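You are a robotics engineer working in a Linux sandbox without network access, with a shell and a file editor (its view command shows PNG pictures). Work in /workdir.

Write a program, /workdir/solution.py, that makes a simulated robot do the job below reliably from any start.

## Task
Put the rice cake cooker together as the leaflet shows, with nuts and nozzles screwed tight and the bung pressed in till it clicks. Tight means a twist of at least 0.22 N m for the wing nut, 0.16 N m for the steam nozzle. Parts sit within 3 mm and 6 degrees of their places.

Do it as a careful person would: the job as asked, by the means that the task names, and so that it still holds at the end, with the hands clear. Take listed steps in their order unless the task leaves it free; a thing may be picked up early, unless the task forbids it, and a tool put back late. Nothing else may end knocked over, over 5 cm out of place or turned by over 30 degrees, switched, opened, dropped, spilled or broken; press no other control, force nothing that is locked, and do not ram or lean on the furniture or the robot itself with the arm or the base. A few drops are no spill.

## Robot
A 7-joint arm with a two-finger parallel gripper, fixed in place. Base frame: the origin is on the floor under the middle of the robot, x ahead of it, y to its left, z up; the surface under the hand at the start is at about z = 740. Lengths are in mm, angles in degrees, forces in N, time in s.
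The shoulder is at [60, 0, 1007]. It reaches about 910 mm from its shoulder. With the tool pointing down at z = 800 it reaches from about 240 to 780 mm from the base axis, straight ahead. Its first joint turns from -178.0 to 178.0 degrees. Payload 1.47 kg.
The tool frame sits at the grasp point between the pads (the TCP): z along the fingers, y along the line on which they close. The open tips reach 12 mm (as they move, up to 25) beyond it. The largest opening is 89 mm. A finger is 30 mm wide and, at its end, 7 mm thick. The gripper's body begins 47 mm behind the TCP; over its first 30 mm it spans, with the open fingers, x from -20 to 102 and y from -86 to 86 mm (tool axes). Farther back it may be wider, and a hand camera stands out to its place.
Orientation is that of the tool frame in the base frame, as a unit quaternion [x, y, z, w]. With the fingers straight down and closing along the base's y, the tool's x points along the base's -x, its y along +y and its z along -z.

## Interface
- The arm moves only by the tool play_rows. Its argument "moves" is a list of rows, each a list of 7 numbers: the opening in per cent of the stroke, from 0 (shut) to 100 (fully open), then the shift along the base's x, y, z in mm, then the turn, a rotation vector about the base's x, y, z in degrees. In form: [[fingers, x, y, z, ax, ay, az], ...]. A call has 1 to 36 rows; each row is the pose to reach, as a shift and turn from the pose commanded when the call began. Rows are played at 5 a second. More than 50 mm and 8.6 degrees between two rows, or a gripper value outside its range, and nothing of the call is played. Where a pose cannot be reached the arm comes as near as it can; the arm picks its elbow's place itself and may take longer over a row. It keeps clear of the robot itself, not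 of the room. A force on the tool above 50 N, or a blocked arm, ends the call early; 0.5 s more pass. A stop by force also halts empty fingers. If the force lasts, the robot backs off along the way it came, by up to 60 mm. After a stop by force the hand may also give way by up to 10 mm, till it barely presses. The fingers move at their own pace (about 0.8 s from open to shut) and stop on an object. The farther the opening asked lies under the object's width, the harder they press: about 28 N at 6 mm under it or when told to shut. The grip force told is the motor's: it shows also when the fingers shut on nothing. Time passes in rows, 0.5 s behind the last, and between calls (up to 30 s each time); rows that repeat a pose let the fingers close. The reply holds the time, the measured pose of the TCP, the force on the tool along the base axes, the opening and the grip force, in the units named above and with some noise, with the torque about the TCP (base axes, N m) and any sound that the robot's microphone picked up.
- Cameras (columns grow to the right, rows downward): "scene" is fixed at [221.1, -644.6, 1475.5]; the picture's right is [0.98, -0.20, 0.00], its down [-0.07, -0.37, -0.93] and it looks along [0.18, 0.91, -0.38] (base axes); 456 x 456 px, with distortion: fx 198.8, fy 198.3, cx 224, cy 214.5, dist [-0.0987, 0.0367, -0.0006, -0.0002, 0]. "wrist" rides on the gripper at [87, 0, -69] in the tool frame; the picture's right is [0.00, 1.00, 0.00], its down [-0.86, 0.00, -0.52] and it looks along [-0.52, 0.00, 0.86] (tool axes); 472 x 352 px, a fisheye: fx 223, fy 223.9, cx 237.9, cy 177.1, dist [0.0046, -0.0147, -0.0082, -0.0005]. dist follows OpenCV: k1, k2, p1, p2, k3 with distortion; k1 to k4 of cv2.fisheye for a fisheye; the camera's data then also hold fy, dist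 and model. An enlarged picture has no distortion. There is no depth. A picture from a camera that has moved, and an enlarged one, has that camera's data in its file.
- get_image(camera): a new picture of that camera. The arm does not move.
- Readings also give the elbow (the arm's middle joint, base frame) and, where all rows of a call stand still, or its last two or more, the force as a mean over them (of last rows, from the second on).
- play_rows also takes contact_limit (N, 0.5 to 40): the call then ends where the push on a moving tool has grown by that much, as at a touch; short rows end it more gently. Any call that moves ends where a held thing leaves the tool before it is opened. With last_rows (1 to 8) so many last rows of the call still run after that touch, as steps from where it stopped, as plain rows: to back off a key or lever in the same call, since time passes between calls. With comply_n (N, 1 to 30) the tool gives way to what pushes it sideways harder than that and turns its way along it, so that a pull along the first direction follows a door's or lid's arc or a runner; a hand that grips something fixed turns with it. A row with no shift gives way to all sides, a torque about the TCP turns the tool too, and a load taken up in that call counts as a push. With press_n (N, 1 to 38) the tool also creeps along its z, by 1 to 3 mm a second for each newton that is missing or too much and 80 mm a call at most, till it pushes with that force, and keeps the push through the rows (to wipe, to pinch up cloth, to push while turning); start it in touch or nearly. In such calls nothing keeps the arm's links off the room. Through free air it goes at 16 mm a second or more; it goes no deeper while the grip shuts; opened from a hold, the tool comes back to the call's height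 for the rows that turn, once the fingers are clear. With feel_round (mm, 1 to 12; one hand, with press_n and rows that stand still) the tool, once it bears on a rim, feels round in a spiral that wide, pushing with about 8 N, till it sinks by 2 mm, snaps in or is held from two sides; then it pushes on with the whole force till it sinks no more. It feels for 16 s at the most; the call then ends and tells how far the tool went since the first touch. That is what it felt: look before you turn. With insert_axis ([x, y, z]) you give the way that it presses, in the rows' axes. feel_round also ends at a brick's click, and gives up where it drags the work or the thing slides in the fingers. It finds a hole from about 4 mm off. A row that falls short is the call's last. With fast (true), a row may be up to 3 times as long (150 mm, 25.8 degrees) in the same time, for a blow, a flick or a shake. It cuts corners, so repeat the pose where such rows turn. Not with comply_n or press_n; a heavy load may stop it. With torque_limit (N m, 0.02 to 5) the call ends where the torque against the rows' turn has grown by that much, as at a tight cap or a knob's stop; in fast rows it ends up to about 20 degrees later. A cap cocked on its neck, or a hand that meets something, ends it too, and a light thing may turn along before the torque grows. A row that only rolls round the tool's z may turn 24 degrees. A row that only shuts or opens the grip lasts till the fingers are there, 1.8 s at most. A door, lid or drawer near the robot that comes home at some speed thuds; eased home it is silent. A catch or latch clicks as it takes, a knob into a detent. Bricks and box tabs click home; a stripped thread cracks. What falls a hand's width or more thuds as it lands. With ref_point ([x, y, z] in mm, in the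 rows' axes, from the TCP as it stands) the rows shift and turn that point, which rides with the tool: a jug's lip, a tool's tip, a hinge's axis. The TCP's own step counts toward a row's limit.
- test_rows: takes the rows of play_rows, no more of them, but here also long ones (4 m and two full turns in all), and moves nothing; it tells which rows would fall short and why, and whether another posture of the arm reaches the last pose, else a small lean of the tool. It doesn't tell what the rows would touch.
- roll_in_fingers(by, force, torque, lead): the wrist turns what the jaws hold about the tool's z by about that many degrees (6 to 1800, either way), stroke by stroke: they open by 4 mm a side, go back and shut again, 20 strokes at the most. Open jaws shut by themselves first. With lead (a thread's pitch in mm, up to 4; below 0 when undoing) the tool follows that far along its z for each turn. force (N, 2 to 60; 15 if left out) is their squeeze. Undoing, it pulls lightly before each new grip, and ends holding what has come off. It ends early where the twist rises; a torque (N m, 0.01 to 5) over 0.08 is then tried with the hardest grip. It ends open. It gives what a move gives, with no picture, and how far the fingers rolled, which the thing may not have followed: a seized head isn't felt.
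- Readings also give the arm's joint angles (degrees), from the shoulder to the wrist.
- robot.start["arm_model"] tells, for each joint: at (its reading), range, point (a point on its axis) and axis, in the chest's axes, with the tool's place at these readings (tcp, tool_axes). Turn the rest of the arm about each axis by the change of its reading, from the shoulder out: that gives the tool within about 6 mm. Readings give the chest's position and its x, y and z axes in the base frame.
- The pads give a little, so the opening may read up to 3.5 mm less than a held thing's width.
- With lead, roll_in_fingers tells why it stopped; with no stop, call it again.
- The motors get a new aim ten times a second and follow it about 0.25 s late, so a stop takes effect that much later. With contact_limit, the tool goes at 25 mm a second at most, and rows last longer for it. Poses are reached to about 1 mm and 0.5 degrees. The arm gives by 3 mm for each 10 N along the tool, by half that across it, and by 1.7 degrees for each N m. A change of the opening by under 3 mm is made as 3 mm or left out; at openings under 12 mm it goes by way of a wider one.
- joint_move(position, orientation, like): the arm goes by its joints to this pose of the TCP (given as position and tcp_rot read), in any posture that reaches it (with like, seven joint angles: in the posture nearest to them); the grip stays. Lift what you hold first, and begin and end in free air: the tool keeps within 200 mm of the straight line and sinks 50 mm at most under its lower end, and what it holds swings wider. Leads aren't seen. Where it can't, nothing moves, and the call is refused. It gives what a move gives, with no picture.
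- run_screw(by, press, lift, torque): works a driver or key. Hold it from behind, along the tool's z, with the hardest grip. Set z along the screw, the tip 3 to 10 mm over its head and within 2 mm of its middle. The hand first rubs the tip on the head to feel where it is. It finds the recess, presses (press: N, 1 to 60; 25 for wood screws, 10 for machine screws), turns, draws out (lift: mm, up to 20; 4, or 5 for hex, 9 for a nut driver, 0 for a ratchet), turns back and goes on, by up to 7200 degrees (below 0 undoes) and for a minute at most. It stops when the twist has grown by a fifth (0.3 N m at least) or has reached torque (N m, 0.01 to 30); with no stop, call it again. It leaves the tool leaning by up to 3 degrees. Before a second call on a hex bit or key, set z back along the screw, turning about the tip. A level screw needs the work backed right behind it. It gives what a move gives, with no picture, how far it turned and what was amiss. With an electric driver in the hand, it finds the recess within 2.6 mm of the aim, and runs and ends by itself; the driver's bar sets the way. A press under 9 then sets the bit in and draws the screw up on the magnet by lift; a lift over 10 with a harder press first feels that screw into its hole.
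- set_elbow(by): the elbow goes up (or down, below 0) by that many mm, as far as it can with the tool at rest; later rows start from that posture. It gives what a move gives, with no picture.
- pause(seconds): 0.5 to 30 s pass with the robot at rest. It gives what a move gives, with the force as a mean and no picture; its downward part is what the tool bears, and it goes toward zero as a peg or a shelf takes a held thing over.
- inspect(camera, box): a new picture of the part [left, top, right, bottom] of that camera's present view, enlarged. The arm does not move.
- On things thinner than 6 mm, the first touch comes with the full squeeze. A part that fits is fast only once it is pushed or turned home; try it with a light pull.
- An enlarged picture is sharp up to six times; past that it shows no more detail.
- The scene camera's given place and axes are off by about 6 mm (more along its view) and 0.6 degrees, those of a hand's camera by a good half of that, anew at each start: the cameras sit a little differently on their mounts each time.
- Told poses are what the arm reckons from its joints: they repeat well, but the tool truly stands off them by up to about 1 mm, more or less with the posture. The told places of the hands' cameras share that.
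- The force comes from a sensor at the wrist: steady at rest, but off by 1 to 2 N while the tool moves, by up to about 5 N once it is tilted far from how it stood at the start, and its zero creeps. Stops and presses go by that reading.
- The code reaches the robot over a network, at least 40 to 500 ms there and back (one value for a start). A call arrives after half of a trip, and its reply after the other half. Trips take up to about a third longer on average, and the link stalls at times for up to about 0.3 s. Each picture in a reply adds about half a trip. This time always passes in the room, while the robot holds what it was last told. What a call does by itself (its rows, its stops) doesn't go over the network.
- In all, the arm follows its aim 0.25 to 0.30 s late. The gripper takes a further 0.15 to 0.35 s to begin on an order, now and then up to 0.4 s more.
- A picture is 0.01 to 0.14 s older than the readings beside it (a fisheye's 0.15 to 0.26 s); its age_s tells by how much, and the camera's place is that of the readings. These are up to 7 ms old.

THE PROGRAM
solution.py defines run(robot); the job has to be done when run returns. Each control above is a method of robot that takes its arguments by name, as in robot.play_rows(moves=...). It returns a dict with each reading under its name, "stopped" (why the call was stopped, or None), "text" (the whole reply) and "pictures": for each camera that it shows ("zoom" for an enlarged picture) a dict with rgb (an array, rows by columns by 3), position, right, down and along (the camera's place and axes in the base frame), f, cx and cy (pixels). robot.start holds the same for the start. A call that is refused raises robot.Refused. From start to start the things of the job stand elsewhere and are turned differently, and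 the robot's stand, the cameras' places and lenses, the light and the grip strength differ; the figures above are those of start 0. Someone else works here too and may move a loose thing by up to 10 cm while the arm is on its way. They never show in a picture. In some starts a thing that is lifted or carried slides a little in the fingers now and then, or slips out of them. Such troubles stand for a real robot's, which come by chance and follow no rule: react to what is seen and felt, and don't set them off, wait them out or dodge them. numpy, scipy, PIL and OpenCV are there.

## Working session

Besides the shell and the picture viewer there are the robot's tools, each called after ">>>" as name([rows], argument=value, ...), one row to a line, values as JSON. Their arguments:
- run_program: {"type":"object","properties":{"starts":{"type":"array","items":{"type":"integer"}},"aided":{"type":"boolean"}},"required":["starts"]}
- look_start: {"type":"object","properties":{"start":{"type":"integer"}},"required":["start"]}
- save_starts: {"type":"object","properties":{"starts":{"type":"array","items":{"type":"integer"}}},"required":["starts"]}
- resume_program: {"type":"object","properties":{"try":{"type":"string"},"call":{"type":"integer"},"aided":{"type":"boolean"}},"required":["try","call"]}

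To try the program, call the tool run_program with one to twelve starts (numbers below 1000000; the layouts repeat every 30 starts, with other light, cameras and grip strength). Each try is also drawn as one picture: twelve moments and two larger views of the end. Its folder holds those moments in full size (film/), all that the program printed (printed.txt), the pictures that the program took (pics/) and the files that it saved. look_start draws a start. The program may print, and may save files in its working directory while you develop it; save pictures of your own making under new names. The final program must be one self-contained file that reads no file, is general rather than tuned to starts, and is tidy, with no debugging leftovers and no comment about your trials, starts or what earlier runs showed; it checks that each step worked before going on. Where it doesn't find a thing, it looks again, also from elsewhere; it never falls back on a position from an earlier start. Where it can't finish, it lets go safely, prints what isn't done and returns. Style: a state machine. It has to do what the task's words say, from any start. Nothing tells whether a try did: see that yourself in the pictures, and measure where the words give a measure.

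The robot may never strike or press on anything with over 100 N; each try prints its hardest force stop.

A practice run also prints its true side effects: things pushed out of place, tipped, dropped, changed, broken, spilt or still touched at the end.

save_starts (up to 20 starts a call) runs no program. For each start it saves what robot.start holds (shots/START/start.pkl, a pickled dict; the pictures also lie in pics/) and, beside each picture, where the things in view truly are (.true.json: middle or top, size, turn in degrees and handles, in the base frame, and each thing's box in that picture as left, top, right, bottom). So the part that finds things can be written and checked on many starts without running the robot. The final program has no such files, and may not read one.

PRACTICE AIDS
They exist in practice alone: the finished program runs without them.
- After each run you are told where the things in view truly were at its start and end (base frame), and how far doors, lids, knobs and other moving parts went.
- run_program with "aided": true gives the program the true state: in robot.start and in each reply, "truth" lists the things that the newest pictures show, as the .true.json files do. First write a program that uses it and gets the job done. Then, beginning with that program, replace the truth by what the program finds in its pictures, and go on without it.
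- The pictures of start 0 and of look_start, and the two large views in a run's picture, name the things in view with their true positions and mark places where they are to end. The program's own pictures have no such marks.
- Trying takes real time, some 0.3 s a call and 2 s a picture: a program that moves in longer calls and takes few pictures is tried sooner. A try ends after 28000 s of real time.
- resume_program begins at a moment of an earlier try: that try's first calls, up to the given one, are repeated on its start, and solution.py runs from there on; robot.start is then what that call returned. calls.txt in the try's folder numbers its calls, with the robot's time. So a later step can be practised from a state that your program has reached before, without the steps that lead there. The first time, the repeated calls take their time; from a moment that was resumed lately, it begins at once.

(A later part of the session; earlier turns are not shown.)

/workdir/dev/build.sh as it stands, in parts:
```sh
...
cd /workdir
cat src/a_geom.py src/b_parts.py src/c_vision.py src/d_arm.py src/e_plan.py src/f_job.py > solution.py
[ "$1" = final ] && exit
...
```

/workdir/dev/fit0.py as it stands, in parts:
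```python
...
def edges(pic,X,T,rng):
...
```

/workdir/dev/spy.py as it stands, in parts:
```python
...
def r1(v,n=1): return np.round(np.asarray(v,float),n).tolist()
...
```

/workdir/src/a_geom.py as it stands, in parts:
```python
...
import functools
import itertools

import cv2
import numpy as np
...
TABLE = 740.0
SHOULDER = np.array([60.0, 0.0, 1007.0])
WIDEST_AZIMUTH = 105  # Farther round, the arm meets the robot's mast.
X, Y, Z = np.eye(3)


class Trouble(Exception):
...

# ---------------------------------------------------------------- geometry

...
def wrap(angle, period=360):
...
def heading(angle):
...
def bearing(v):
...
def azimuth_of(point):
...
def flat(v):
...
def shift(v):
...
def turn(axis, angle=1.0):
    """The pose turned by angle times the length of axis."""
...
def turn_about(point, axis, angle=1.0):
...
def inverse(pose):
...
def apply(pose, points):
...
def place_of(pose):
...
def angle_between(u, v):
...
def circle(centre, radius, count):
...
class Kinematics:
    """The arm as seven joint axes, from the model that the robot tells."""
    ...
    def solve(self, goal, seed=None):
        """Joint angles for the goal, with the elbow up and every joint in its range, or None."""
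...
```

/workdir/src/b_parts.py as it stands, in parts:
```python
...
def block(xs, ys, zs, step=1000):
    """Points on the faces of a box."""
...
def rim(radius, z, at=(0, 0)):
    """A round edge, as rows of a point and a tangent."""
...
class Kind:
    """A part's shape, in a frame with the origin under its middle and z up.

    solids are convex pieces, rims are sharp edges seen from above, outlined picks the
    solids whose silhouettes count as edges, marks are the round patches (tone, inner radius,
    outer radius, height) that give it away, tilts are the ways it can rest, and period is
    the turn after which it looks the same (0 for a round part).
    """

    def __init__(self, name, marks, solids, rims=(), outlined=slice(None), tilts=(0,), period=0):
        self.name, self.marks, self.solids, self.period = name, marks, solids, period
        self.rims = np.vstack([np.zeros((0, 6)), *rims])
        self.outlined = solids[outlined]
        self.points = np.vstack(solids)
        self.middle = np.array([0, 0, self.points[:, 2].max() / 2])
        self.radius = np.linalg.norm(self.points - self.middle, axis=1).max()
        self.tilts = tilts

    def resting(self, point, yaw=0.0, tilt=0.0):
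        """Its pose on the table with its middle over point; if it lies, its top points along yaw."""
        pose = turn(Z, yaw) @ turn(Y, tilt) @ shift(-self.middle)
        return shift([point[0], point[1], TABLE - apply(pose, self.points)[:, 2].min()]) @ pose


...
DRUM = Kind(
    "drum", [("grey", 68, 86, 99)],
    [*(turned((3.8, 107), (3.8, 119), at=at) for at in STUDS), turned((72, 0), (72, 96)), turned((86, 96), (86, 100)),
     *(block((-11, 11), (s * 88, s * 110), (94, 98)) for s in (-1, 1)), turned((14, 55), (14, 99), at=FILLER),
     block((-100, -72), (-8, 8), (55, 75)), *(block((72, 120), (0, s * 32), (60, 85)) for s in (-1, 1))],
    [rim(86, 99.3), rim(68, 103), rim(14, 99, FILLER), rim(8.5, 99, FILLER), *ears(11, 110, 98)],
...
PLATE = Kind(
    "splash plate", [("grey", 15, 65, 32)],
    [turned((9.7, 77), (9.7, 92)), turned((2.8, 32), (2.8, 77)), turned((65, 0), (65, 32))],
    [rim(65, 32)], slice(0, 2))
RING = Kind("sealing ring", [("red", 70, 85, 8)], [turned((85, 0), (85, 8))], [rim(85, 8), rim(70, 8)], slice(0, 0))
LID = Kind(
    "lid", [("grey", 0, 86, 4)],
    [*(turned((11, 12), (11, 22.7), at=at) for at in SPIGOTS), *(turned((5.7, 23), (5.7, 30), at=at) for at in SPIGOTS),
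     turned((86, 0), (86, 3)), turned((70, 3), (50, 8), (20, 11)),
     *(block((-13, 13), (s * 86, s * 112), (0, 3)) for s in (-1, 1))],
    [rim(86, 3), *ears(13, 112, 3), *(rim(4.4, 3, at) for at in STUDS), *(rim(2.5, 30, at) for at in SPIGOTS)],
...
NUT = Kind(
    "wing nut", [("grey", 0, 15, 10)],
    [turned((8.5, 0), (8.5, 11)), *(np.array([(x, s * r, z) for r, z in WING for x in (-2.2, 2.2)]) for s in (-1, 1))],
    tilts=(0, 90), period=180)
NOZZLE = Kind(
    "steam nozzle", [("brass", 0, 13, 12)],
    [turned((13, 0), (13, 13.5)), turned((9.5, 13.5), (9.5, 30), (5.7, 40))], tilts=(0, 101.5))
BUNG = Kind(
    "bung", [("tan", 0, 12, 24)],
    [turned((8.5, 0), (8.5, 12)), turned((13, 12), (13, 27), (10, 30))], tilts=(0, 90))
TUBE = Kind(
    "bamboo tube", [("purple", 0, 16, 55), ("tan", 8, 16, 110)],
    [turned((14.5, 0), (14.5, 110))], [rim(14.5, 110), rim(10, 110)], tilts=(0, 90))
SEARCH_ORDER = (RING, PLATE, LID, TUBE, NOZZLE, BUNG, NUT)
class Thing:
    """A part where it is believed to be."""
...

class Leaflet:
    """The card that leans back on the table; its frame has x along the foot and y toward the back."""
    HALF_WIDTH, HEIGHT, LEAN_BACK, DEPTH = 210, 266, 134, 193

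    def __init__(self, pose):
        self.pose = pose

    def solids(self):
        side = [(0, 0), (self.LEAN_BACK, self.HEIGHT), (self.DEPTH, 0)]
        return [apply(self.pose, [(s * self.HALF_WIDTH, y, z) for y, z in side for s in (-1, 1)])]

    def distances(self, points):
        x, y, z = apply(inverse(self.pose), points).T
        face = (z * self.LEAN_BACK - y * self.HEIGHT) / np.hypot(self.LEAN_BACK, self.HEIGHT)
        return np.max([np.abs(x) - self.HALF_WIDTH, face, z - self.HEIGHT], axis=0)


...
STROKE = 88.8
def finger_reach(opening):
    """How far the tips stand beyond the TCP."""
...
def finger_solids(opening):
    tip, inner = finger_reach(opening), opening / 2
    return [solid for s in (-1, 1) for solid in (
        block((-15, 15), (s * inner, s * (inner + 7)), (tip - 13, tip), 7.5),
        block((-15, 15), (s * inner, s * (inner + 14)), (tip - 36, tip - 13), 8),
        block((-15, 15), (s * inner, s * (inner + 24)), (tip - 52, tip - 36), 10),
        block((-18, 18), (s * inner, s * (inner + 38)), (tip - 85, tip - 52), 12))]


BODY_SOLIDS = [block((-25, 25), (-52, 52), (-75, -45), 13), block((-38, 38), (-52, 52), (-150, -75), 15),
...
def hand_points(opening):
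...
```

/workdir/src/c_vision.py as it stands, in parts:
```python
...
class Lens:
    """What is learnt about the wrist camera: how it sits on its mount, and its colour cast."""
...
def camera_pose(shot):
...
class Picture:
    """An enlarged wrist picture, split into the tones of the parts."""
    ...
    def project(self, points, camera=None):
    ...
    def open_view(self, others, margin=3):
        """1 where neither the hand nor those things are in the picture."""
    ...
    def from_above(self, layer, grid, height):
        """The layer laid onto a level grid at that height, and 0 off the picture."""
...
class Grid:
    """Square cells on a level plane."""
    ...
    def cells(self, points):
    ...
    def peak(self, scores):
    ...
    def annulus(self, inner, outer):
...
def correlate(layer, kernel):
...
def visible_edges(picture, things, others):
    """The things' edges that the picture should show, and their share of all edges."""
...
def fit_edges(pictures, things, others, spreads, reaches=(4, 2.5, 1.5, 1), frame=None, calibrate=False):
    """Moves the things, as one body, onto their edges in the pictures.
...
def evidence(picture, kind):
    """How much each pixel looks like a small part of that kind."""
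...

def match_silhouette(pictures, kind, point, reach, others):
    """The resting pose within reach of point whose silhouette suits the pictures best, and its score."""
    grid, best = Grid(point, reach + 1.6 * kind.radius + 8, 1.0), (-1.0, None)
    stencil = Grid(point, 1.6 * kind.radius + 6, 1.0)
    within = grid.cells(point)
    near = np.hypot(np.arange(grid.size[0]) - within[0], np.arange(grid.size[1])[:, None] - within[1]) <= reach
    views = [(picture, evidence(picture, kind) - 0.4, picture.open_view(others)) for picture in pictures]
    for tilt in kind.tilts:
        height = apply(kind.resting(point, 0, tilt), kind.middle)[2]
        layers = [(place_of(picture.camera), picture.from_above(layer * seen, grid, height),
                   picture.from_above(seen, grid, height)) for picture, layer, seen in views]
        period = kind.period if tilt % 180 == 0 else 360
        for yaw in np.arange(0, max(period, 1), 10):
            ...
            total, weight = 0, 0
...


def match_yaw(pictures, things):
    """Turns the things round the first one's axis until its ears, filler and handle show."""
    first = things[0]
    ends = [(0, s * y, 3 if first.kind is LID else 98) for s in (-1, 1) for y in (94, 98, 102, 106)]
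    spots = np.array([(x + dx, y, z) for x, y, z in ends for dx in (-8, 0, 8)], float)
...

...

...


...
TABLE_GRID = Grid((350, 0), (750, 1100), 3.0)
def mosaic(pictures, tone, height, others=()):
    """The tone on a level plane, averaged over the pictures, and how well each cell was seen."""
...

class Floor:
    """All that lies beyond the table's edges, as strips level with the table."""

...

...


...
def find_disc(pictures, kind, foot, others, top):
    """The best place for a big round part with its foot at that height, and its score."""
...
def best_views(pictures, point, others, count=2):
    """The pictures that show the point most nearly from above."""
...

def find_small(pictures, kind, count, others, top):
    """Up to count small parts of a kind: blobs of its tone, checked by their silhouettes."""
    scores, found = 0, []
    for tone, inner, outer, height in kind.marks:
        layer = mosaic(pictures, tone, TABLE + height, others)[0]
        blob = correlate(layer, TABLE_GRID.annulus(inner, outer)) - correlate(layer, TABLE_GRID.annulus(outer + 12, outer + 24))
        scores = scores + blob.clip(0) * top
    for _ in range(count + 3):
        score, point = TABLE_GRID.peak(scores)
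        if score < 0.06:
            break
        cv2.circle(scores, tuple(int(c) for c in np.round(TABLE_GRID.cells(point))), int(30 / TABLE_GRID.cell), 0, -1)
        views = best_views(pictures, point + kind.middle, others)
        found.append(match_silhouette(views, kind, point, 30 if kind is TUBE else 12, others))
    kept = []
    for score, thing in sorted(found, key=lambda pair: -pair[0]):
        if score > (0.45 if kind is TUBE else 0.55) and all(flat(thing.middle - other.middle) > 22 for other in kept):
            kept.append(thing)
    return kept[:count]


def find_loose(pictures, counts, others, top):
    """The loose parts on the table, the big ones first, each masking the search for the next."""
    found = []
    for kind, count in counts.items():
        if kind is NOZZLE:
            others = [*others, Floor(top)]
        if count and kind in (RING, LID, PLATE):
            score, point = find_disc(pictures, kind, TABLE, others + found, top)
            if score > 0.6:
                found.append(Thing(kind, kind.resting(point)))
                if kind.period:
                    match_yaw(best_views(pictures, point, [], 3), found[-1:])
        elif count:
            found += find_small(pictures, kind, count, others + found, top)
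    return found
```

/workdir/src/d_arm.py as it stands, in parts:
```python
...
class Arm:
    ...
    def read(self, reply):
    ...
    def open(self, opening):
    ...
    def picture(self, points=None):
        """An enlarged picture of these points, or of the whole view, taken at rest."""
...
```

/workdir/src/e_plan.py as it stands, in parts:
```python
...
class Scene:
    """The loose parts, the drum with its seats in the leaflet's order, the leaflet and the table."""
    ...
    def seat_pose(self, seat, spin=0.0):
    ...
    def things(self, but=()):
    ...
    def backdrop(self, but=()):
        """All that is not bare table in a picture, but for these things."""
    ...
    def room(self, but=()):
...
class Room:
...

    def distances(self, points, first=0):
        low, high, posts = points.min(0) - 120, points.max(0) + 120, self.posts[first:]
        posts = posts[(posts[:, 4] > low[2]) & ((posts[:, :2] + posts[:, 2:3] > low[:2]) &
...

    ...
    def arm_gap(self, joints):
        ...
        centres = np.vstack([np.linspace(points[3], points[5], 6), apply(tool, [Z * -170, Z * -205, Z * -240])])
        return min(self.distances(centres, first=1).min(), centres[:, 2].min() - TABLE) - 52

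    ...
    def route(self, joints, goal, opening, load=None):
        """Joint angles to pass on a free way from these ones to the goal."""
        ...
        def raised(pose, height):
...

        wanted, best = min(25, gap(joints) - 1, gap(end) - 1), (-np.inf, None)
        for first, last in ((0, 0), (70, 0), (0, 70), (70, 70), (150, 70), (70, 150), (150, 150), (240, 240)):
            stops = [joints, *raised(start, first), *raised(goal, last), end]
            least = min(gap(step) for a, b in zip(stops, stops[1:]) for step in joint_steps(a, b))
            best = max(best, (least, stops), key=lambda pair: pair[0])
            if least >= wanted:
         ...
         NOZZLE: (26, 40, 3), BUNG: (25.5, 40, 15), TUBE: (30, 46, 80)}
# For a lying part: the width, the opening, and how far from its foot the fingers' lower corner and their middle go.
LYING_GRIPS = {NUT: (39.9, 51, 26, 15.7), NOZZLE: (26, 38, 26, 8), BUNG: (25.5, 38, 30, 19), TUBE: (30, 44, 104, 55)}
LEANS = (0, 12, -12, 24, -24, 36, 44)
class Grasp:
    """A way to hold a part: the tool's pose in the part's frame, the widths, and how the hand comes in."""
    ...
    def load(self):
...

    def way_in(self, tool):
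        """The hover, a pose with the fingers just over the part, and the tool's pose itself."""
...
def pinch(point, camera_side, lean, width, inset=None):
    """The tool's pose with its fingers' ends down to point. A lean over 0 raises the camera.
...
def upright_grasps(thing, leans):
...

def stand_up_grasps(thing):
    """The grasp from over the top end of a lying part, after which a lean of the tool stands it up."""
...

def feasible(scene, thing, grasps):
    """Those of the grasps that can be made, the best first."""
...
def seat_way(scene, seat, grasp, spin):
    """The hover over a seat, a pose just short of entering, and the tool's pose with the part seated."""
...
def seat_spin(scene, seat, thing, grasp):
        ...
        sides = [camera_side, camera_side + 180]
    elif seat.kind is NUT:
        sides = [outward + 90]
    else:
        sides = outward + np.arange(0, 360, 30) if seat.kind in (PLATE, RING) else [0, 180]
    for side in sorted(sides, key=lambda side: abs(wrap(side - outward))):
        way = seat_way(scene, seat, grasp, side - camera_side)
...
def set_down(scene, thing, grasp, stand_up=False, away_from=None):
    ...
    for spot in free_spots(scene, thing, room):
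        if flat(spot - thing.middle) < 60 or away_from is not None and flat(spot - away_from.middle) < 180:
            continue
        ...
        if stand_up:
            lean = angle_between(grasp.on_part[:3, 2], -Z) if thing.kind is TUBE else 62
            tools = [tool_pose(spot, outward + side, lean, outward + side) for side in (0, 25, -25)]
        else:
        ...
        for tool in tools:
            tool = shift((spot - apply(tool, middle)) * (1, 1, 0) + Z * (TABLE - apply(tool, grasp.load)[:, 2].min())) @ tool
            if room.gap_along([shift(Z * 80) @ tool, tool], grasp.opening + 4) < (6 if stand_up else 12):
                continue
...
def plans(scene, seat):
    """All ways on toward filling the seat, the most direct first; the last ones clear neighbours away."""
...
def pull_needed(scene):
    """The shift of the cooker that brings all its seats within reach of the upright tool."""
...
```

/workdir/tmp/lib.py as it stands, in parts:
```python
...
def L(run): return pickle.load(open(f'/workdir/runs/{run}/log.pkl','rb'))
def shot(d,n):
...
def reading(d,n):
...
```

```bash
cd /workdir; python3 - <<'E'
import re
def sub(f,a,b,n=1):
    s=open(f).read(); assert s.count(a)>=1,(f,a); open(f,'w').write(s.replace(a,b) if n==0 else s.replace(a,b,n))
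f='src/b_parts.py'
sub(f,'''    outer radius, height) that give it away, tilts are the ways it can rest, and period is
    the turn after which it looks the same (0 for a round part).''','''    outer radius, height) that give it away, rests are the ways it can stand or lie (tilt, roll),
    and period is the turn after which it looks the same (0 for a round part).''')
sub(f,'''outlined=slice(None), tilts=(0,), period=0):
        self.name, self.marks, self.solids, self.period = name, marks, solids, period''','''outlined=slice(None), rests=(), period=0):
        self.name, self.marks, self.solids, self.period = name, marks, solids, period''')
sub(f,'''        self.tilts = tilts

    def resting(self, point, yaw=0.0, tilt=0.0):''','''        self.rests = [(0, 0), *rests]

    def resting(self, point, yaw=0.0, tilt=0.0, roll=0.0):''')
sub(f,"turn(Y, tilt) @ shift(-self.middle)","turn(Y, tilt) @ turn(Z, roll) @ shift(-self.middle)")
sub(f,"    tilts=(0, 90), period=180)","    [rim(8.5, 11), rim(4.9, 11)], rests=[(90, 0), (90, 19), (90, -19), (118.7, 0)], period=180)")
sub(f,"tilts=(0, 101.5))","rests=[(101.5, 0)])")
sub(f,"(10, 30))], tilts=(0, 90))","(10, 30))], rests=[(90, 0), (180, 0)])")
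sub(f,"rim(10, 110)], tilts=(0, 90))","rim(10, 110)], rests=[(90, 0)])")
sub(f,'''class Leaflet:
''','''class Backdrop:
    """Something that is not bare table in a picture, and that hides no part."""

    def posts(self):
        return np.zeros((0, 5))


class Leaflet(Backdrop):
''')
sub(f,'''    tip, inner = finger_reach(opening), opening / 2
    return [solid for s in (-1, 1) for solid in (
        block((-15, 15), (s * inner, s * (inner + 7)), (tip - 13, tip), 7.5),
        block((-15, 15), (s * inner, s * (inner + 14)), (tip - 36, tip - 13), 8),
        block((-15, 15), (s * inner, s * (inner + 24)), (tip - 52, tip - 36), 10),
        block((-18, 18), (s * inner, s * (inner + 38)), (tip - 85, tip - 52), 12))]
''','''    tip, inner = finger_reach(opening), opening / 2
    elbow = [np.interp(opening, [0, 24, 40, 60, STROKE], values) for values in ([54, 64, 71, 78, 87], [-36, -40, -45, -51, -65])]
    linkage = [(inner, tip - 38), (inner + 18, tip - 38), (inner + 39, tip - 58), elbow, (52, elbow[1] - 30)]
    linkage = np.array([(x, *point) for a, b in zip(linkage, linkage[1:]) for point in np.linspace(a, b, 4) for x in (-15, 0, 15)])
    return [solid * (1, s, 1) for s in (-1, 1) for solid in (
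        block((-15, 15), (inner, inner + 7), (tip - 11, tip), 7.5),
        block((-15, 15), (inner, inner + 14), (tip - 38, tip - 11), 8), linkage)]
''')
f='src/c_vision.py'
sub(f,"class Floor:","class Floor(Backdrop):")
s=open(f).read()
a=s.index('def match_silhouette'); b=s.index('def match_yaw')
s=s[:a]+'''def match_silhouettes(pictures, kind, point, reach, others):
    """For each way of resting, the pose within reach of point whose silhouette suits the pictures best, and its score."""
    grid, stencil = Grid(point, reach + 1.6 * kind.radius + 8, 1.0), Grid(point, 1.6 * kind.radius + 6, 1.0)
    within = grid.cells(point)
    near = np.hypot(np.arange(grid.size[0]) - within[0], np.arange(grid.size[1])[:, None] - within[1]) <= reach
    views = [(picture, evidence(picture, kind) - 0.4, picture.open_view(others)) for picture in pictures]
    for tilt, roll in kind.rests:
        height, best = apply(kind.resting(point, 0, tilt), kind.middle)[2], (-1.0, None)
        layers = [(place_of(picture.camera), picture.from_above(layer * seen, grid, height),
                   picture.from_above(seen, grid, height)) for picture, layer, seen in views]
        period = kind.period if tilt % 180 == 0 else 360
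        for yaw in np.arange(0, max(period, 1), 10):
            solids = Thing(kind, kind.resting(point, yaw, tilt, roll)).solids()
            total, weight = 0, 0
            for eye, layer, seen in layers:
                mask = np.zeros(stencil.size[::-1], np.uint8)
                for points in solids:
                    shadow = eye + (points - eye) * (eye[2] - height) / (eye[2] - points[:, 2:])
                    cv2.fillConvexPoly(mask, cv2.convexHull(np.round(16 * stencil.cells(shadow) - 0.5).astype(np.int32)), 1, shift=4)
                inside = mask.astype(np.float32)
                band = cv2.dilate(inside, cv2.getStructuringElement(cv2.MORPH_ELLIPSE, (11, 11))) - inside
                total = total + correlate(layer, inside / inside.sum() - band / band.sum())
                weight = weight + correlate(seen, (inside / inside.sum() + band / band.sum()) / 2)
            score, found = grid.peak(total / np.maximum(weight, 0.8) * near)
            if score > best[0]:
                best = score, Thing(kind, kind.resting(found, yaw, tilt, roll))
        yield best


def fit_resting(pictures, thing, others):
    """Fits a part that rests on the table to its edges, and returns their share."""
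    kind, lying = thing.kind, 45 < thing.tilt < 135
    spreads = (10, 10, 0, 8 * (kind is NUT and abs(thing.tilt - 90) < 5), 0, 15 * bool(kind.period or lying))
    reaches = (3, 2, 1.2, 1) if kind.radius < 60 else (9, 6, 4, 2.5, 1.5, 1)
    return fit_edges(pictures, [thing], others, spreads, reaches, shift(thing.middle) @ turn(Z, thing.yaw))[0]


def recognise(pictures, guess, reach, others):
    """The part within reach of the guess, however it rests, and its share of edges."""
    kind, same = guess.kind, Thing(guess.kind, guess.pose)
    fits = [(fit_resting(pictures, same, others), same)]
    if kind.radius < 60 and fits[0][0] < 0.85:
        matches = list(match_silhouettes(pictures, kind, guess.middle, reach, others))
        enough = max(0.3, max(score for score, _ in matches) - 0.2)
        fits += [(fit_resting(pictures, thing, others) - 0.03, thing) for score, thing in matches if score > enough]
    share, seen = max(fits, key=lambda fit: fit[0])
    if seen.tilt < 45 and guess.tilt < 45:
        seen.pose = seen.pose @ turn(Z, guess.yaw - seen.yaw + (wrap(seen.yaw - guess.yaw, kind.period) if kind.period else 0))
    return share, seen


'''+s[b:]
open(f,'w').write(s)
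E
cat > tmp/r1.py <<'E'
exec(open('/workdir/tmp/lib.py').read())
import re,time
NAMES={'cooker drum':DRUM,'splash plate':PLATE,'sealing ring':RING,'cooker lid':LID,'bamboo tube':TUBE,'wing nut':NUT,'steam nozzle':NOZZLE,'filler bung':BUNG}
KINDS={k.name:k for k in NAMES.values()}
def scene_at(d,n):
    k=max(m for m in d['states'] if m<n); name,s=d['states'][k]; s=pickle.loads(s)
    sc=Scene(Kinematics(d['start'])); T=lambda t:None if t is None else Thing(KINDS[t[0]],t[1])
    sc.top=s['top']; sc.leaflet=None if s['leaflet'] is None else Leaflet(s['leaflet']); sc.drum=T(s['drum']); sc.loose=[T(t) for t in s['loose']]
    for q,(t,v) in zip(sc.seats,s['seats']): q.thing=T(t); vars(q).update(v)
    lens=Lens(d['start']); lens.mount=s['mount']
    return name,s,sc,lens
def pic(d,n,lens): return Picture(shot(d,n),lens,reading(d,n)['gripper_width'])
def terr(t,truth):
    c=t.middle; U=[u for u in truth if NAMES.get(u['name']) is t.kind]
    if not U: return 'no truth'
    u=min(U,key=lambda u:np.linalg.norm(c-u['centre']))
    roll=np.degrees(np.arcsin(t.pose[2,1]))
    return f"err{np.round(c-u['centre'],1)} yaw {wrap(t.yaw-u['yaw']+(90 if t.kind is NUT else 0),t.kind.period or 360):.0f} tilt {t.tilt:.0f}/{u['tilt']} roll {roll:.0f}/{u['foot_top_z']}"
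def overlay(p,things,size=300,col=(0,255,0)):
    im=p.rgb[...,::-1].copy()
    for t in things:
        try: e,_=visible_edges(p,[t],[])
        except Exception: continue
        for u in p.project(e[:,:3]): cv2.circle(im,tuple(np.int32(np.round(u))),1,col,-1)
    return cv2.resize(im,(size,size),interpolation=cv2.INTER_AREA)
if __name__=='__main__':
  ims=[]
  for run in sys.argv[1:]:
    d=L(run)
    for n,(nm,kw,r) in enumerate(d['log'],1+d['n0']):
        if nm!='inspect' or run=='033_start3' and n>440: continue
        name,s,sc,lens=scene_at(d,n)
        if name!='pick': continue
        t=sc.things()[s['plan'][0]]
        if t.kind.radius>60: continue
        p=pic(d,n,lens); t0=time.time()
        share,seen=recognise([p],t,16,sc.backdrop([t]))
        print(run[4:],n,t.kind.name[-4:],'%.2f'%share,terr(seen,r['truth']),'%.1fs'%(time.time()-t0))
        if share<0.75: ims.append(overlay(p,[seen]))
  if ims: cv2.imwrite('/workdir/tmp/a.png',grid(ims[:15],5))
E
python3 tmp/r1.py 033_start{0,1,3,5,12,18} | awk '{print}' | cut -c6- | sed 's/\.0\b//g; s/  */ /g'
```

```text
0 115 zzle 0.97 err[-0.1 1. 0.4] yaw -55 tilt 102/101 roll 0/[732, 771] 0.0s
0 118 zzle 0.97 err[-0.1 1.6 0.4] yaw -55 tilt 102/101 roll 0/[732, 771] 0.0s
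0 161 zzle 0.93 err[-0.7 0.7 0.4] yaw 1 tilt 102/102 roll 0/[734, 768] 0.0s
0 164 zzle 0.97 err[-1.1 0.5 0.4] yaw 0 tilt 102/102 roll 0/[734, 768] 0.0s
0 181 zzle 0.94 err[-0.2 1.3 0.4] yaw -55 tilt 102/101 roll 0/[732, 771] 0.0s
0 184 zzle 0.96 err[-0.4 1.5 0.4] yaw -55 tilt 102/101 roll 0/[732, 771] 0.0s
0 202 zzle 0.92 err[-0.2 -0.6 0.4] yaw 1 tilt 102/102 roll 0/[734, 768] 0.0s
0 205 zzle 0.94 err[-0.1 -0.9 0.4] yaw 1 tilt 102/102 roll 0/[734, 768] 0.0s
0 265 nut 0.84 err[-0.9 -0.3 0.5] yaw 1 tilt 90/90 roll -2/[740, 757] 0.6s
0 268 nut 0.00 err[ 38. -33. 0.5] yaw -12 tilt 90/90 roll 0/[734, 762] 0.4s
0 303 nut 0.98 err[-1. -0.9 0.5] yaw 1 tilt 90/90 roll -20/[734, 762] 0.0s
0 306 nut 0.82 err[-1.4 -1.3 0.5] yaw 1 tilt 90/90 roll -19/[734, 762] 0.6s
1 122 nut 0.89 err[-1.2 -0.3 0.5] yaw 2 tilt 90/90 roll -3/[740, 757] 0.1s
1 125 nut 1.00 err[-0.3 -0.7 0.5] yaw 0 tilt 90/90 roll 0/[740, 757] 0.0s
1 139 nut 1.00 err[-0.1 -0.2 0.5] yaw 0 tilt 90/90 roll 20/[734, 762] 0.0s
1 142 nut 0.98 err[-0.1 -0.6 0.5] yaw -0 tilt 90/90 roll 19/[734, 762] 0.0s
1 187 nut 0.93 err[-0.4 -0.9 0.5] yaw -1 tilt 90/90 roll 20/[734, 762] 0.6s
1 191 nut 0.98 err[-0.8 -0.5 0.5] yaw -2 tilt 92/90 roll 20/[734, 762] 0.0s
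1 194 nut 0.98 err[-1. -0.7 0.5] yaw -2 tilt 92/90 roll 20/[734, 762] 0.0s
1 241 nut 0.98 err[-0.6 -0.1 0.5] yaw 1 tilt 90/90 roll 2/[740, 757] 0.1s
1 244 nut 0.91 err[-0.8 -0.3 0.5] yaw 1 tilt 90/90 roll 1/[740, 757] 0.1s
1 260 nut 0.93 err[-0.3 -0.3 0.5] yaw -1 tilt 90/90 roll 20/[734, 762] 0.6s
1 263 nut 0.95 err[-0.5 -0.3 0.5] yaw -1 tilt 90/90 roll 19/[734, 762] 0.6s
3 116 nut 0.88 err[0.8 0.1 0.2] yaw -0 tilt 0/0 roll 0/[740, 763] 0.0s
3 119 nut 0.81 err[1.2 0.5 0.2] yaw 1 tilt 0/0 roll 0/[740, 763] 0.6s
3 167 nut 0.87 err[-0.1 0.4 0.5] yaw 1 tilt 90/90 roll -1/[740, 757] 0.0s
3 170 nut 0.89 err[-0.3 0.7 0.5] yaw -2 tilt 90/90 roll 3/[740, 757] 0.1s
3 201 nut 0.80 err[0.2 0.3 0.2] yaw 2 tilt 0/0 roll 0/[740, 763] 0.5s
3 204 nut 0.84 err[0.4 0.3 0.2] yaw 2 tilt 0/0 roll 0/[740, 763] 0.6s
3 291 zzle 0.94 err[0.7 0.1 0.4] yaw 1 tilt 102/102 roll 0/[734, 768] 0.0s
3 294 zzle 0.96 err[0.6 0.3 0.4] yaw 0 tilt 102/102 roll 0/[734, 768] 0.0s
3 299 zzle 0.97 err[0.5 0. 0.4] yaw 1 tilt 102/102 roll 0/[734, 768] 0.2s
3 303 zzle 0.90 err[0.5 0.1 0.4] yaw 1 tilt 102/102 roll 0/[734, 768] 0.0s
3 306 zzle 0.96 err[0.6 0.3 0.4] yaw 0 tilt 102/102 roll 0/[734, 768] 0.0s
3 311 zzle 0.97 err[ 0.4 -0.3 0.4] yaw 1 tilt 102/102 roll 0/[734, 768] 0.2s
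3 351 zzle 0.93 err[0.7 0.4 0.4] yaw 1 tilt 102/102 roll 0/[734, 768] 0.0s
3 354 zzle 0.93 err[0.8 0.2 0.4] yaw 0 tilt 102/102 roll 0/[734, 768] 0.0s
3 359 zzle 0.94 err[ 0.5 -0.3 0.4] yaw 1 tilt 102/102 roll 0/[734, 768] 0.2s
3 363 zzle 0.92 err[0.7 0.2 0.4] yaw 1 tilt 102/102 roll 0/[734, 768] 0.0s
3 366 zzle 0.99 err[1. 0.3 0.4] yaw 0 tilt 102/102 roll 0/[734, 768] 0.0s
3 371 zzle 0.96 err[ 0.8 -0. 0.4] yaw 1 tilt 102/102 roll 0/[734, 768] 0.2s
3 407 zzle 0.88 err[0.5 0.2 0.4] yaw 1 tilt 102/102 roll 0/[734, 768] 0.0s
3 410 zzle 0.97 err[0.7 0.3 0.4] yaw 1 tilt 102/102 roll 0/[734, 768] 0.0s
3 424 zzle 0.88 err[-0.5 0.4 0.4] yaw 37 tilt 102/102 roll 0/[733, 770] 0.0s
3 427 zzle 0.96 err[-0.2 0.5 0.4] yaw 37 tilt 102/102 roll 0/[733, 770] 0.0s
5 115 nut 0.86 err[-1. -0.4 0.5] yaw -2 tilt 92/90 roll 4/[740, 757] 0.7s
5 118 nut 0.95 err[-0.6 -0.5 0.5] yaw -1 tilt 90/90 roll 1/[740, 757] 0.0s
5 134 nut 0.74 err[-1. 0. 0.2] yaw 1 tilt 0/0 roll 0/[740, 763] 0.6s
5 137 nut 0.85 err[-1.3 -0.4 0.2] yaw 2 tilt 0/0 roll 0/[740, 763] 0.0s
5 258 nut 0.93 err[0.5 0.5 0.5] yaw -3 tilt 90/90 roll 4/[740, 757] 0.1s
5 261 nut 0.89 err[0.7 0.2 0.5] yaw -0 tilt 90/90 roll 0/[740, 757] 0.1s
5 283 nut 0.81 err[0.9 0.6 0.2] yaw 2 tilt 0/0 roll 0/[740, 763] 0.5s
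5 286 nut 0.84 err[1.1 0.2 0.2] yaw 3 tilt 0/0 roll 0/[740, 763] 0.6s
12 122 nut 0.83 err[ 0.1 -0.2 0.5] yaw 2 tilt 92/90 roll -3/[740, 757] 0.6s
12 125 nut 0.77 err[ 0.1 -0.1 0.5] yaw -3 tilt 90/90 roll 3/[740, 757] 0.6s
12 143 nut 0.83 err[ 0.1 -0.3 0.2] yaw 0 tilt 0/0 roll 0/[740, 763] 0.5s
12 146 nut 0.80 err[ 0. -0.6 0.2] yaw -1 tilt 0/0 roll 0/[740, 763] 0.6s
12 193 nut 0.88 err[-0. -0.2 0.5] yaw 1 tilt 90/90 roll -5/[740, 757] 0.1s
12 196 nut 0.93 err[-0. -0.3 0.5] yaw 1 tilt 90/90 roll -2/[740, 757] 0.1s
12 211 nut 1.00 err[0.9 0.3 0.5] yaw -1 tilt 90/90 roll 20/[734, 762] 0.1s
12 214 nut 0.97 err[1. 1. 0.5] yaw -2 tilt 90/90 roll 20/[734, 762] 0.6s
12 260 nut 1.00 err[0.6 0.9 0.5] yaw -2 tilt 91/90 roll 20/[734, 762] 0.0s
12 263 nut 0.95 err[0.8 1. 0.5] yaw -2 tilt 90/90 roll 20/[734, 762] 0.6s
12 308 nut 1.00 err[0.9 0.4 0.5] yaw -1 tilt 90/90 roll 20/[734, 762] 0.0s
12 311 nut 0.93 err[0.7 0.8 0.5] yaw -1 tilt 92/90 roll 20/[734, 762] 0.6s
12 325 nut 0.96 err[0.2 0.8 0.5] yaw -1 tilt 92/90 roll 21/[734, 762] 0.0s
12 329 nut 0.95 err[0.4 0.7 0.5] yaw -1 tilt 90/90 roll 20/[734, 762] 0.0s
12 332 nut 1.00 err[0.2 0.9 0.5] yaw -2 tilt 90/90 roll 20/[734, 762] 0.0s
12 346 nut 0.96 err[0.6 0.2 0.5] yaw -1 tilt 92/90 roll 20/[734, 762] 0.0s
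12 349 nut 1.00 err[0.5 0.7 0.5] yaw -2 tilt 92/90 roll 20/[734, 762] 0.0s
12 363 nut 0.95 err[1.3 0.7 0.5] yaw -1 tilt 92/90 roll 21/[734, 762] 0.0s
12 366 nut 0.95 err[0.9 0.9 0.5] yaw -1 tilt 92/90 roll 20/[734, 762] 0.0s
18 121 nut 0.89 err[ 0.4 -1.1 0.5] yaw -0 tilt 90/90 roll 1/[740, 757] 0.1s
18 124 nut 0.88 err[ 0.7 -1.7 0.5] yaw 2 tilt 90/90 roll -2/[740, 757] 0.1s
18 142 nut 0.80 err[1.2 0.2 0.2] yaw 0 tilt 0/0 roll 0/[740, 763] 0.5s
18 145 nut 0.84 err[1.1 0.5 0.2] yaw -1 tilt 0/0 roll 0/[740, 763] 0.6s
18 194 nut 0.91 err[0.3 0. 0.5] yaw 1 tilt 90/90 roll 1/[740, 757] 0.1s
18 197 nut 0.96 err[ 0.2 -0. 0.5] yaw 1 tilt 90/90 roll -1/[740, 757] 0.0s
18 282 nut 0.89 err[-0.3 -0.1 0.5] yaw -0 tilt 91/90 roll -14/[734, 762] 0.1s
18 285 nut 0.83 err[-0.4 0. 0.5] yaw 0 tilt 90/90 roll -24/[734, 762] 0.6s
```

```bash
cd /workdir; cat > tmp/q.py <<'E'
exec(open('/workdir/tmp/r1.py').read().split("if __name__")[0])
best=[]
for run in ('033_start0','033_start1','033_start12','033_start18','033_start5'):
    d=L(run); lens=Lens(d['start']); c=[]
    for n,(nm,kw,r) in enumerate(d['log'],1):
        if nm!='inspect': continue
        s=r['pictures']['zoom']; cam=camera_pose(s)
        for u in r['truth']:
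            if 'tube' in u['name']:
                P=apply(inverse(cam),np.array(u['centre'])+np.array([[0,0,-60],[0,0,60]])); px=P[:,:2]/P[:,2:]*s['f']+[s['cx'],s['cy']]
                if (P[:,2]>0).all() and (px>30).all() and (px<2*s['cx']-30).all() : c.append((np.linalg.norm(px[0]-px[1]),n,px))
    for l,n,px in sorted(c,key=lambda x:-x[0])[:1]:
        im=shot(d,n)['rgb'][...,::-1]; m=px.mean(0); a=np.degrees(np.arctan2(*(px[0]-px[1])))
        M=cv2.getRotationMatrix2D(tuple(m),-a,380/l); M[:,2]+=np.array([130,240])-m
        best.append(cv2.warpAffine(im,M,(260,480),flags=cv2.INTER_CUBIC))
cv2.imwrite('/workdir/tmp/a.png',grid(best,5))
E
python3 tmp/q.py
```

```text
(no output)
```

View /workdir/tmp/a.png

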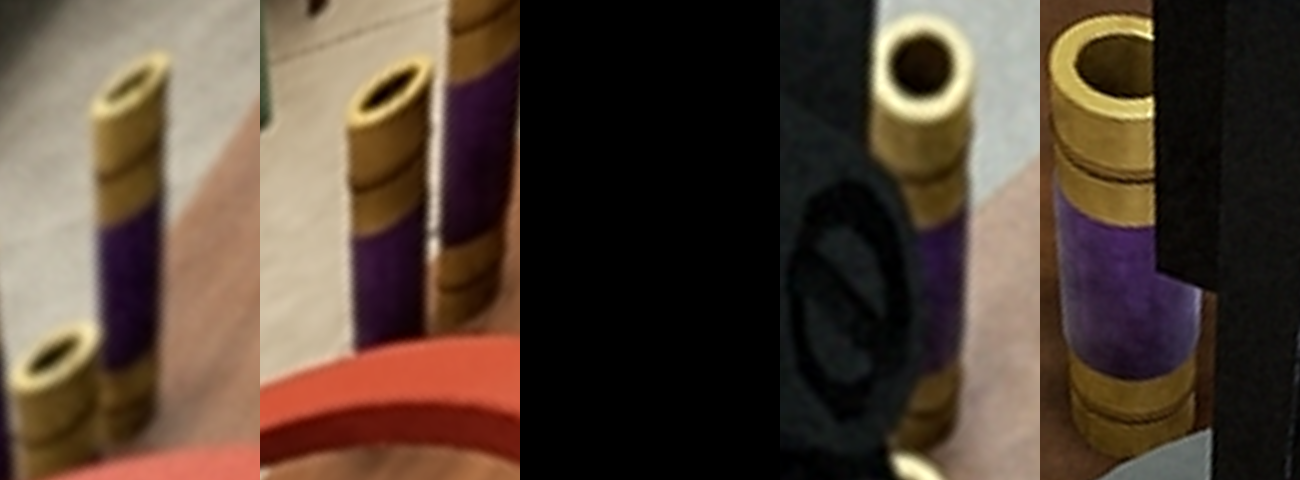

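```bash
cd /workdir; python3 - <<'E'
def sub(f,a,b,n=1):
    s=open(f).read(); assert s.count(a)>=1,(f,a); open(f,'w').write(s.replace(a,b) if n==0 else s.replace(a,b,n))
def between(f,a,b,new):
    s=open(f).read(); i=s.index(a); j=s.index(b,i) if b else len(s); open(f,'w').write(s[:i]+new+s[j:])
f='src/b_parts.py'
sub(f,"(90, 19), (90, -19)","(90, 20), (90, -20)")
f='src/c_vision.py'
between(f,'def find_small',None,'''def find_small(pictures, kind, count, others, top):
    """Candidates for small parts of a kind: blobs of its tone, with the scores of their silhouettes."""
    scores, found = 0, []
    for tone, inner, outer, height in kind.marks:
        layer = mosaic(pictures, tone, TABLE + height, others)[0]
        blob = correlate(layer, TABLE_GRID.annulus(inner, outer)) - correlate(layer, TABLE_GRID.annulus(outer + 12, outer + 24))
        scores = scores + blob.clip(0) * top
    for _ in range(count + 3):
        score, point = TABLE_GRID.peak(scores)
        if score < 0.05:
            break
        cv2.circle(scores, tuple(int(c) for c in np.round(TABLE_GRID.cells(point))), int(30 / TABLE_GRID.cell), 0, -1)
        views = best_views(pictures, point + kind.middle, others)
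        found.append(max(match_silhouettes(views, kind, point, 30 if kind is TUBE else 12, others), key=first))
    return sorted(found, key=first, reverse=True)


def find_loose(pictures, counts, others, top):
    """The loose parts on the table, each masking the search for the next, and the doubtful candidates."""
    found, doubtful = [], []
    for kind, count in counts.items():
        if kind is NOZZLE:
            others = [*others, Floor(top)]
        if not count:
            continue
        if kind.radius > 60:
            score, point = find_disc(pictures, kind, TABLE, others + found, top)
            candidates = [(score, Thing(kind, kind.resting(point)))]
            if kind.period:
                match_yaw(best_views(pictures, point, [], 3), [candidates[0][1]])
        else:
            candidates = find_small(pictures, kind, count, others + found, top)
        for score, thing in candidates:
            if score > 0.2 and is_new(thing, found, count):
                (found if score > (0.5 if kind is TUBE else 0.6) else doubtful).append(thing)
    return found, doubtful


def is_new(thing, known, count):
    """Whether the thing can be one more of count such parts."""
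    like = [other for other in known if other.kind is thing.kind]
    return len(like) < count and all(flat(thing.middle - other.middle) > 0.8 * max(other.kind.radius, 28) for other in like)
''')
sub(f,"max(fits, key=lambda fit: fit[0])","max(fits, key=first)",0)
sub('src/a_geom.py',"X, Y, Z = np.eye(3)\n","X, Y, Z = np.eye(3)\nfirst = operator.itemgetter(0)\n")
sub('src/a_geom.py',"import itertools\n","import itertools\nimport operator\n")
sub(f,"    first = things[0]\n","    base = things[0]\n")
s=open(f).read(); i=s.index('def match_yaw'); j=s.index('# ------',i); s=s[:i]+s[i:j].replace('first.','base.')+s[j:]; open(f,'w').write(s)
f='src/e_plan.py'
sub(f,"def distances(self, points, first=0):","def distances(self, points, skip=0):")
sub(f,"self.posts[first:]","self.posts[skip:]")
sub(f,"centres, first=1","centres, skip=1")
sub(f,"for first, last in ((0, 0)","for up, down in ((0, 0)")
sub(f,"*raised(start, first), *raised(goal, last)","*raised(start, up), *raised(goal, down)")
sub(f,"key=lambda pair: pair[0])","key=first)")
between(f,"# For a lying part:","LEANS =",'''# For a lying part: the width, the opening, and the height on its axis at which it is held.
LYING_GRIPS = {NUT: (39.5, 51, 15.7), NOZZLE: (26, 38, 7), BUNG: (25.5, 38, 19.5), TUBE: (30, 44, 90)}
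# For standing it up: the tool's leans, each with how far beyond that hold the fingers' lowest point goes.
STAND_UP = {NUT: [(-12, 9), (0, 4.5)], NOZZLE: [(-18, 19), (-10, 19)], BUNG: [(-18, 10.5)], TUBE: [(-18, 14)]}
''')
sub(f,'''    def way_in(self, tool):''','''    def follow(self, thing, seen):
        """Goes along with the part's shift and turn on the table, but not with its roll."""
        move = shift(seen.middle - thing.middle) @ turn_about(thing.middle, Z, seen.yaw - thing.yaw)
        self.on_part = inverse(seen.pose) @ move @ thing.pose @ self.on_part

    def way_in(self, tool):''')
between(f,"def stand_up_grasps","def feasible",'''def lying_holds(thing):
    """The points on the table under which a lying part is held, each with the bearing of the part's upper end."""
    height, outward = LYING_GRIPS[thing.kind][2], azimuth_of(thing.middle)
    sides = outward + np.arange(0, 360, 45) if thing.tilt > 170 else [bearing(thing.pose[:3, 2])]
    holds = [(height, side) for side in sides] + [(110 - height, sides[0] + 180)] * (thing.kind is TUBE)
    return [(apply(thing.pose, Z * height) * (1, 1, 0) + Z * (TABLE + 0.8), side) for height, side in holds]


def stand_up_grasps(thing):
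    """Grasps from over the upper end of a lying part, after which a lean of the tool stands it up."""
    width, opening, _ = LYING_GRIPS[thing.kind]
    for (point, side), (rank, (lean, beyond)) in itertools.product(lying_holds(thing), enumerate(STAND_UP[thing.kind])):
        yield Grasp(thing, pinch(point + heading(side) * beyond, side, lean, width, 0), width, opening, 4 * rank)


def shifting_grasps(thing):
    """Grasps that only serve to carry a part to another place on the table."""
    if thing.tilt < 45:
        yield from upright_grasps(thing, LEANS)
        return
    width, opening, _ = LYING_GRIPS[thing.kind]
    for (point, side), flip in itertools.product(lying_holds(thing), (0, 180)):
        for lean in LEANS:
            yield Grasp(thing, pinch(point, side + flip, lean, width), width, opening, abs(lean) / 8)
        if thing.kind is NUT and thing.tilt < 100:
            yield Grasp(thing, pinch(point - heading(side) * 4.5, side + flip + 90, 0, 22.5), 22.5, 34, 4)


''')
sub(f,'''            lean = angle_between(grasp.on_part[:3, 2], -Z) if thing.kind is TUBE else 62
''','''            lean = 72 if thing.kind is TUBE else 62
''')
sub(f,'''            tool = shift((spot - apply(tool, middle)) * (1, 1, 0) + Z * (TABLE - apply(tool, grasp.load)[:, 2].min())) @ tool
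''','''            lowest = apply(tool, np.vstack([grasp.load, hand_points(grasp.width)]))[:, 2].min()
            tool = shift((spot - apply(tool, middle)) * (1, 1, 0) + Z * (TABLE - lowest)) @ tool
''')
sub(f,"if flat(spot - thing.middle) < 60 or away_from","if flat(spot - thing.middle) < 60 and not stand_up or away_from")
sub(f,'''        sides = outward + np.arange(0, 360, 30) if seat.kind in (PLATE, RING) else [0, 180]
''','''        sides = outward + np.arange(0, 360, 30) if seat.kind in (PLATE, RING) else [0, 180]
''')
sub(f,'''    elif seat.kind is NUT:
        sides = [outward + 90]''','''    elif seat.kind in (NUT, NOZZLE):
        sides = [outward + 90]''')
E
cat > tmp/p2.py <<'E'
exec(open('/workdir/tmp/lib.py').read())
import time
def scene_of(s):
    st=pickle.load(open(f'/workdir/shots/{s}/start.pkl','rb'));sc=Scene(Kinematics(st))
    sc.top,_,Lf,T=pickle.load(open(f'/workdir/data/scene{s}.pkl','rb'));sc.leaflet=Leaflet(Lf);K={k.name:k for k in (DRUM,*SEARCH_ORDER)}
    T=[Thing(K[n],p) for n,p in T];sc.drum=T[0];sc.loose=T[1:]
    return sc
def simulate(sc,label):
    t0=time.time();out=[];kin=sc.kinematics;st=dict(q=kin.rest.copy(),legs=0);worst=0
    def go(goal,opening,load=None,but=()):
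        try: R=sc.room(but).route(st['q'],goal,opening,load);st['legs']+=len(R);st['q']=R[-1]
        except Trouble as e: out.append(f'<{e}>');st['q']=kin.solve(goal) if kin.solve(goal) is not None else st['q']
    for seat in sc.seats:
        if seat.kind is NUT and pull_needed(sc).any():
            m=shift(pull_needed(sc)); out.append('PULL%d'%flat(m[:3,3]))
            for t in sc.cooker: t.pose=m@t.pose
        for n in range(8):
            t1=time.time();p=next(plans(sc,seat),None);worst=max(worst,time.time()-t1)
            if p is None: out.append(seat.kind.name+' FAIL');break
            t=p.thing;tool=t.pose@p.grasp.on_part;go(p.grasp.way_in(tool)[0],p.grasp.opening);lean=round(angle_between(tool[:3,2],-Z))
            if p.goal is None:
                w=seat_way(sc,seat,p.grasp,p.spin);go(w[0],p.grasp.width,p.grasp.load,[t])
                t.pose=sc.seat_pose(seat,p.spin);seat.thing=t;sc.loose.remove(t);out.append(seat.kind.name.split()[-1][:2].upper()+(str(lean) if lean else ''));break
            go(shift(Z*80)@p.goal,p.grasp.width,p.grasp.load,[t])
            up=t.tilt>45;t.pose=p.rest;out.append(('u%d'%lean if up and t.tilt<45 else 'sh%d'%lean+'x'*(p.grasp.width==22.5))+('' if t.kind is seat.kind else '-'+t.kind.name[-4:]))
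    print(label,' '.join(out),'| %.0fs w%.1f'%(time.time()-t0,worst),flush=True)
if __name__=='__main__':
  for s in map(int,sys.argv[1:]): simulate(scene_of(s),s)
E
(python3 tmp/p2.py 0 1 2 3 4 5 6 7 8 9 > tmp/o1.txt 2>&1 &  python3 tmp/p2.py 10 11 12 13 14 15 16 17 18 19 > tmp/o2.txt 2>&1; wait); cat tmp/o1.txt tmp/o2.txt
```

```text
0 PL12 RI LI24 PULL44 u12 NU sh0x u12 NU u10 NO sh0-bung steam nozzle FAIL steam nozzle FAIL BU TU TU TU | 4s w0.8
1 PL RI LI u0 NU sh36 u12 NU u10 NO u18 NO u18 NO BU TU TU TU | 2s w0.2
2 PL RI LI36 u12 NU u12 NU u18 NO u18 NO sh12 u18 NO sh12 BU TU TU TU12 | 4s w0.5
3 PL RI LI NU u12 NU u18 NO u10 NO sh12 u18 NO BU TU TU TU | 2s w0.2
4 PL RI LI u12 NU u12 NU u18 NO u18 sh0 sh0 sh0 sh0 sh0 sh0 sh0 sh0 sh0 sh0 sh0 sh0 sh0 sh0 sh0 BU TU TU TU | 6s w0.3
5 PL RI LI u12 NU u12 NU sh0-tube sh24 u18 NO sh0-tube u18 NO u18 NO BU TU TU TU | 4s w0.9
6 PL RI LI12 u12 NU sh12 u0 NU u18 NO u10 u18 sh0 sh0 sh0 sh0 sh0 sh0 sh0 sh0 sh0 sh0 sh0 sh0 sh0 sh0 BU TU TU TU | 7s w0.3
7 PL RI LI u12 NU u12 NU sh24 u18 NO sh12 u10 NO sh12 u18 NO sh12 BU TU TU TU | 3s w0.2
8 PL RI LI12 NU sh12 u0 NU u18 NO u18 NO sh24 u18 NO BU TU TU TU | 2s w0.2
9 PL RI LI24 u12 NU sh0-tube u12 NU u18 NO u18 NO sh24 u18 NO BU TU TU TU12 | 4s w0.6
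10 PL12 RI LI12 u12 NU u12 NU u18 NO u18 sh0 u10 sh0 sh0 sh0 sh0 sh0 sh0 sh0 sh0 sh0 sh0 sh0 sh0 sh0 BU TU TU TU | 6s w0.3
11 PL RI LI u12 NU sh0 u12 NU u18 NO u18 NO sh0 u10 NO sh24 BU TU TU TU | 3s w0.3
12 PL RI LI u12 NU sh12 u12 NU u18 NO u18 NO sh12 u18 NO BU TU TU TU | 3s w0.2
13 PL RI LI u12 NU u12 NU u18 NO u18 NO sh12 u18 NO BU TU TU TU | 2s w0.2
14 PL12 RI LI12 u12 NU sh12 u12 NU u18 NO sh44 u18 NO sh36 u18 NO BU TU TU TU12 | 4s w0.2
15 PL RI LI sh24 u12 NU sh12 u12 NU u18 NO u10 NO sh44 u18 NO BU TU TU TU | 3s w0.3
16 PL RI LI sh36 u12 NU sh0 u12 NU u10 NO sh36 u18 NO sh44 u18 NO sh12 BU TU TU TU | 3s w0.2
17 PL RI LI u12 NU sh0-tube sh12 u12 NU u18 NO u18 u18 sh0 sh0 sh0 sh0 sh0 sh0 sh0 sh0 sh0 sh0 sh0 sh0 sh0 sh0 sh12 BU TU TU TU12 | 6s w0.4
18 PL RI LI u12 NU wing nut FAIL u18 NO u18 NO u18 NO BU TU TU TU | 2s w0.1
19 PL RI LI36 u12 NU sh36 u0 NU u18 NO u18 NO sh24 u18 NO BU TU TU TU12 | 4s w0.5
```

```bash
cd /workdir; cat > tmp/top.py <<'E'
exec(open('/workdir/tmp/p2.py').read().split("if __name__")[0])
def draw(sc,label='',k=0.42):
    im=np.full((int(1500*k),int(1150*k),3),255,np.uint8)
    P=lambda p:np.round(np.c_[(np.atleast_2d(p)[:,0]+200)*k,(900-np.atleast_2d(p)[:,1])*k]).astype(np.int32)
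    c=cv2.convexHull(cv2.findNonZero(sc.top))[:,0]*TABLE_GRID.cell+TABLE_GRID.corner
    cv2.fillConvexPoly(im,P(c),(200,225,240))
    for r in(75,200,300,400,500,600,700): cv2.circle(im,tuple(P(SHOULDER)[0]),int(r*k),(190,190,190),1)
    col={DRUM:(90,90,90),LID:(170,170,170),PLATE:(170,150,150),RING:(120,120,255),TUBE:(160,0,160),NUT:(255,0,0),NOZZLE:(0,130,200),BUNG:(0,160,0)}
    for s in sc.leaflet.solids(): cv2.polylines(im,[cv2.convexHull(P(s))],True,(0,0,0))
    for t in sc.things():
        for s in t.solids(): cv2.fillConvexPoly(im,cv2.convexHull(P(s)),col[t.kind])
        if t.tilt>45: cv2.line(im,*map(tuple,P([t.middle,t.middle+t.pose[:3,2]*55])),col[t.kind],1)
    cv2.putText(im,label,(5,20),0,.7,(0,0,0),2)
    return im
if __name__=='__main__':
    cv2.imwrite('/workdir/tmp/a.png',grid([draw(scene_of(s),str(s),0.5)[:600] for s in map(int,sys.argv[1:])],3))
E
python3 tmp/top.py 18 0 16
```

```text
(no output)
```

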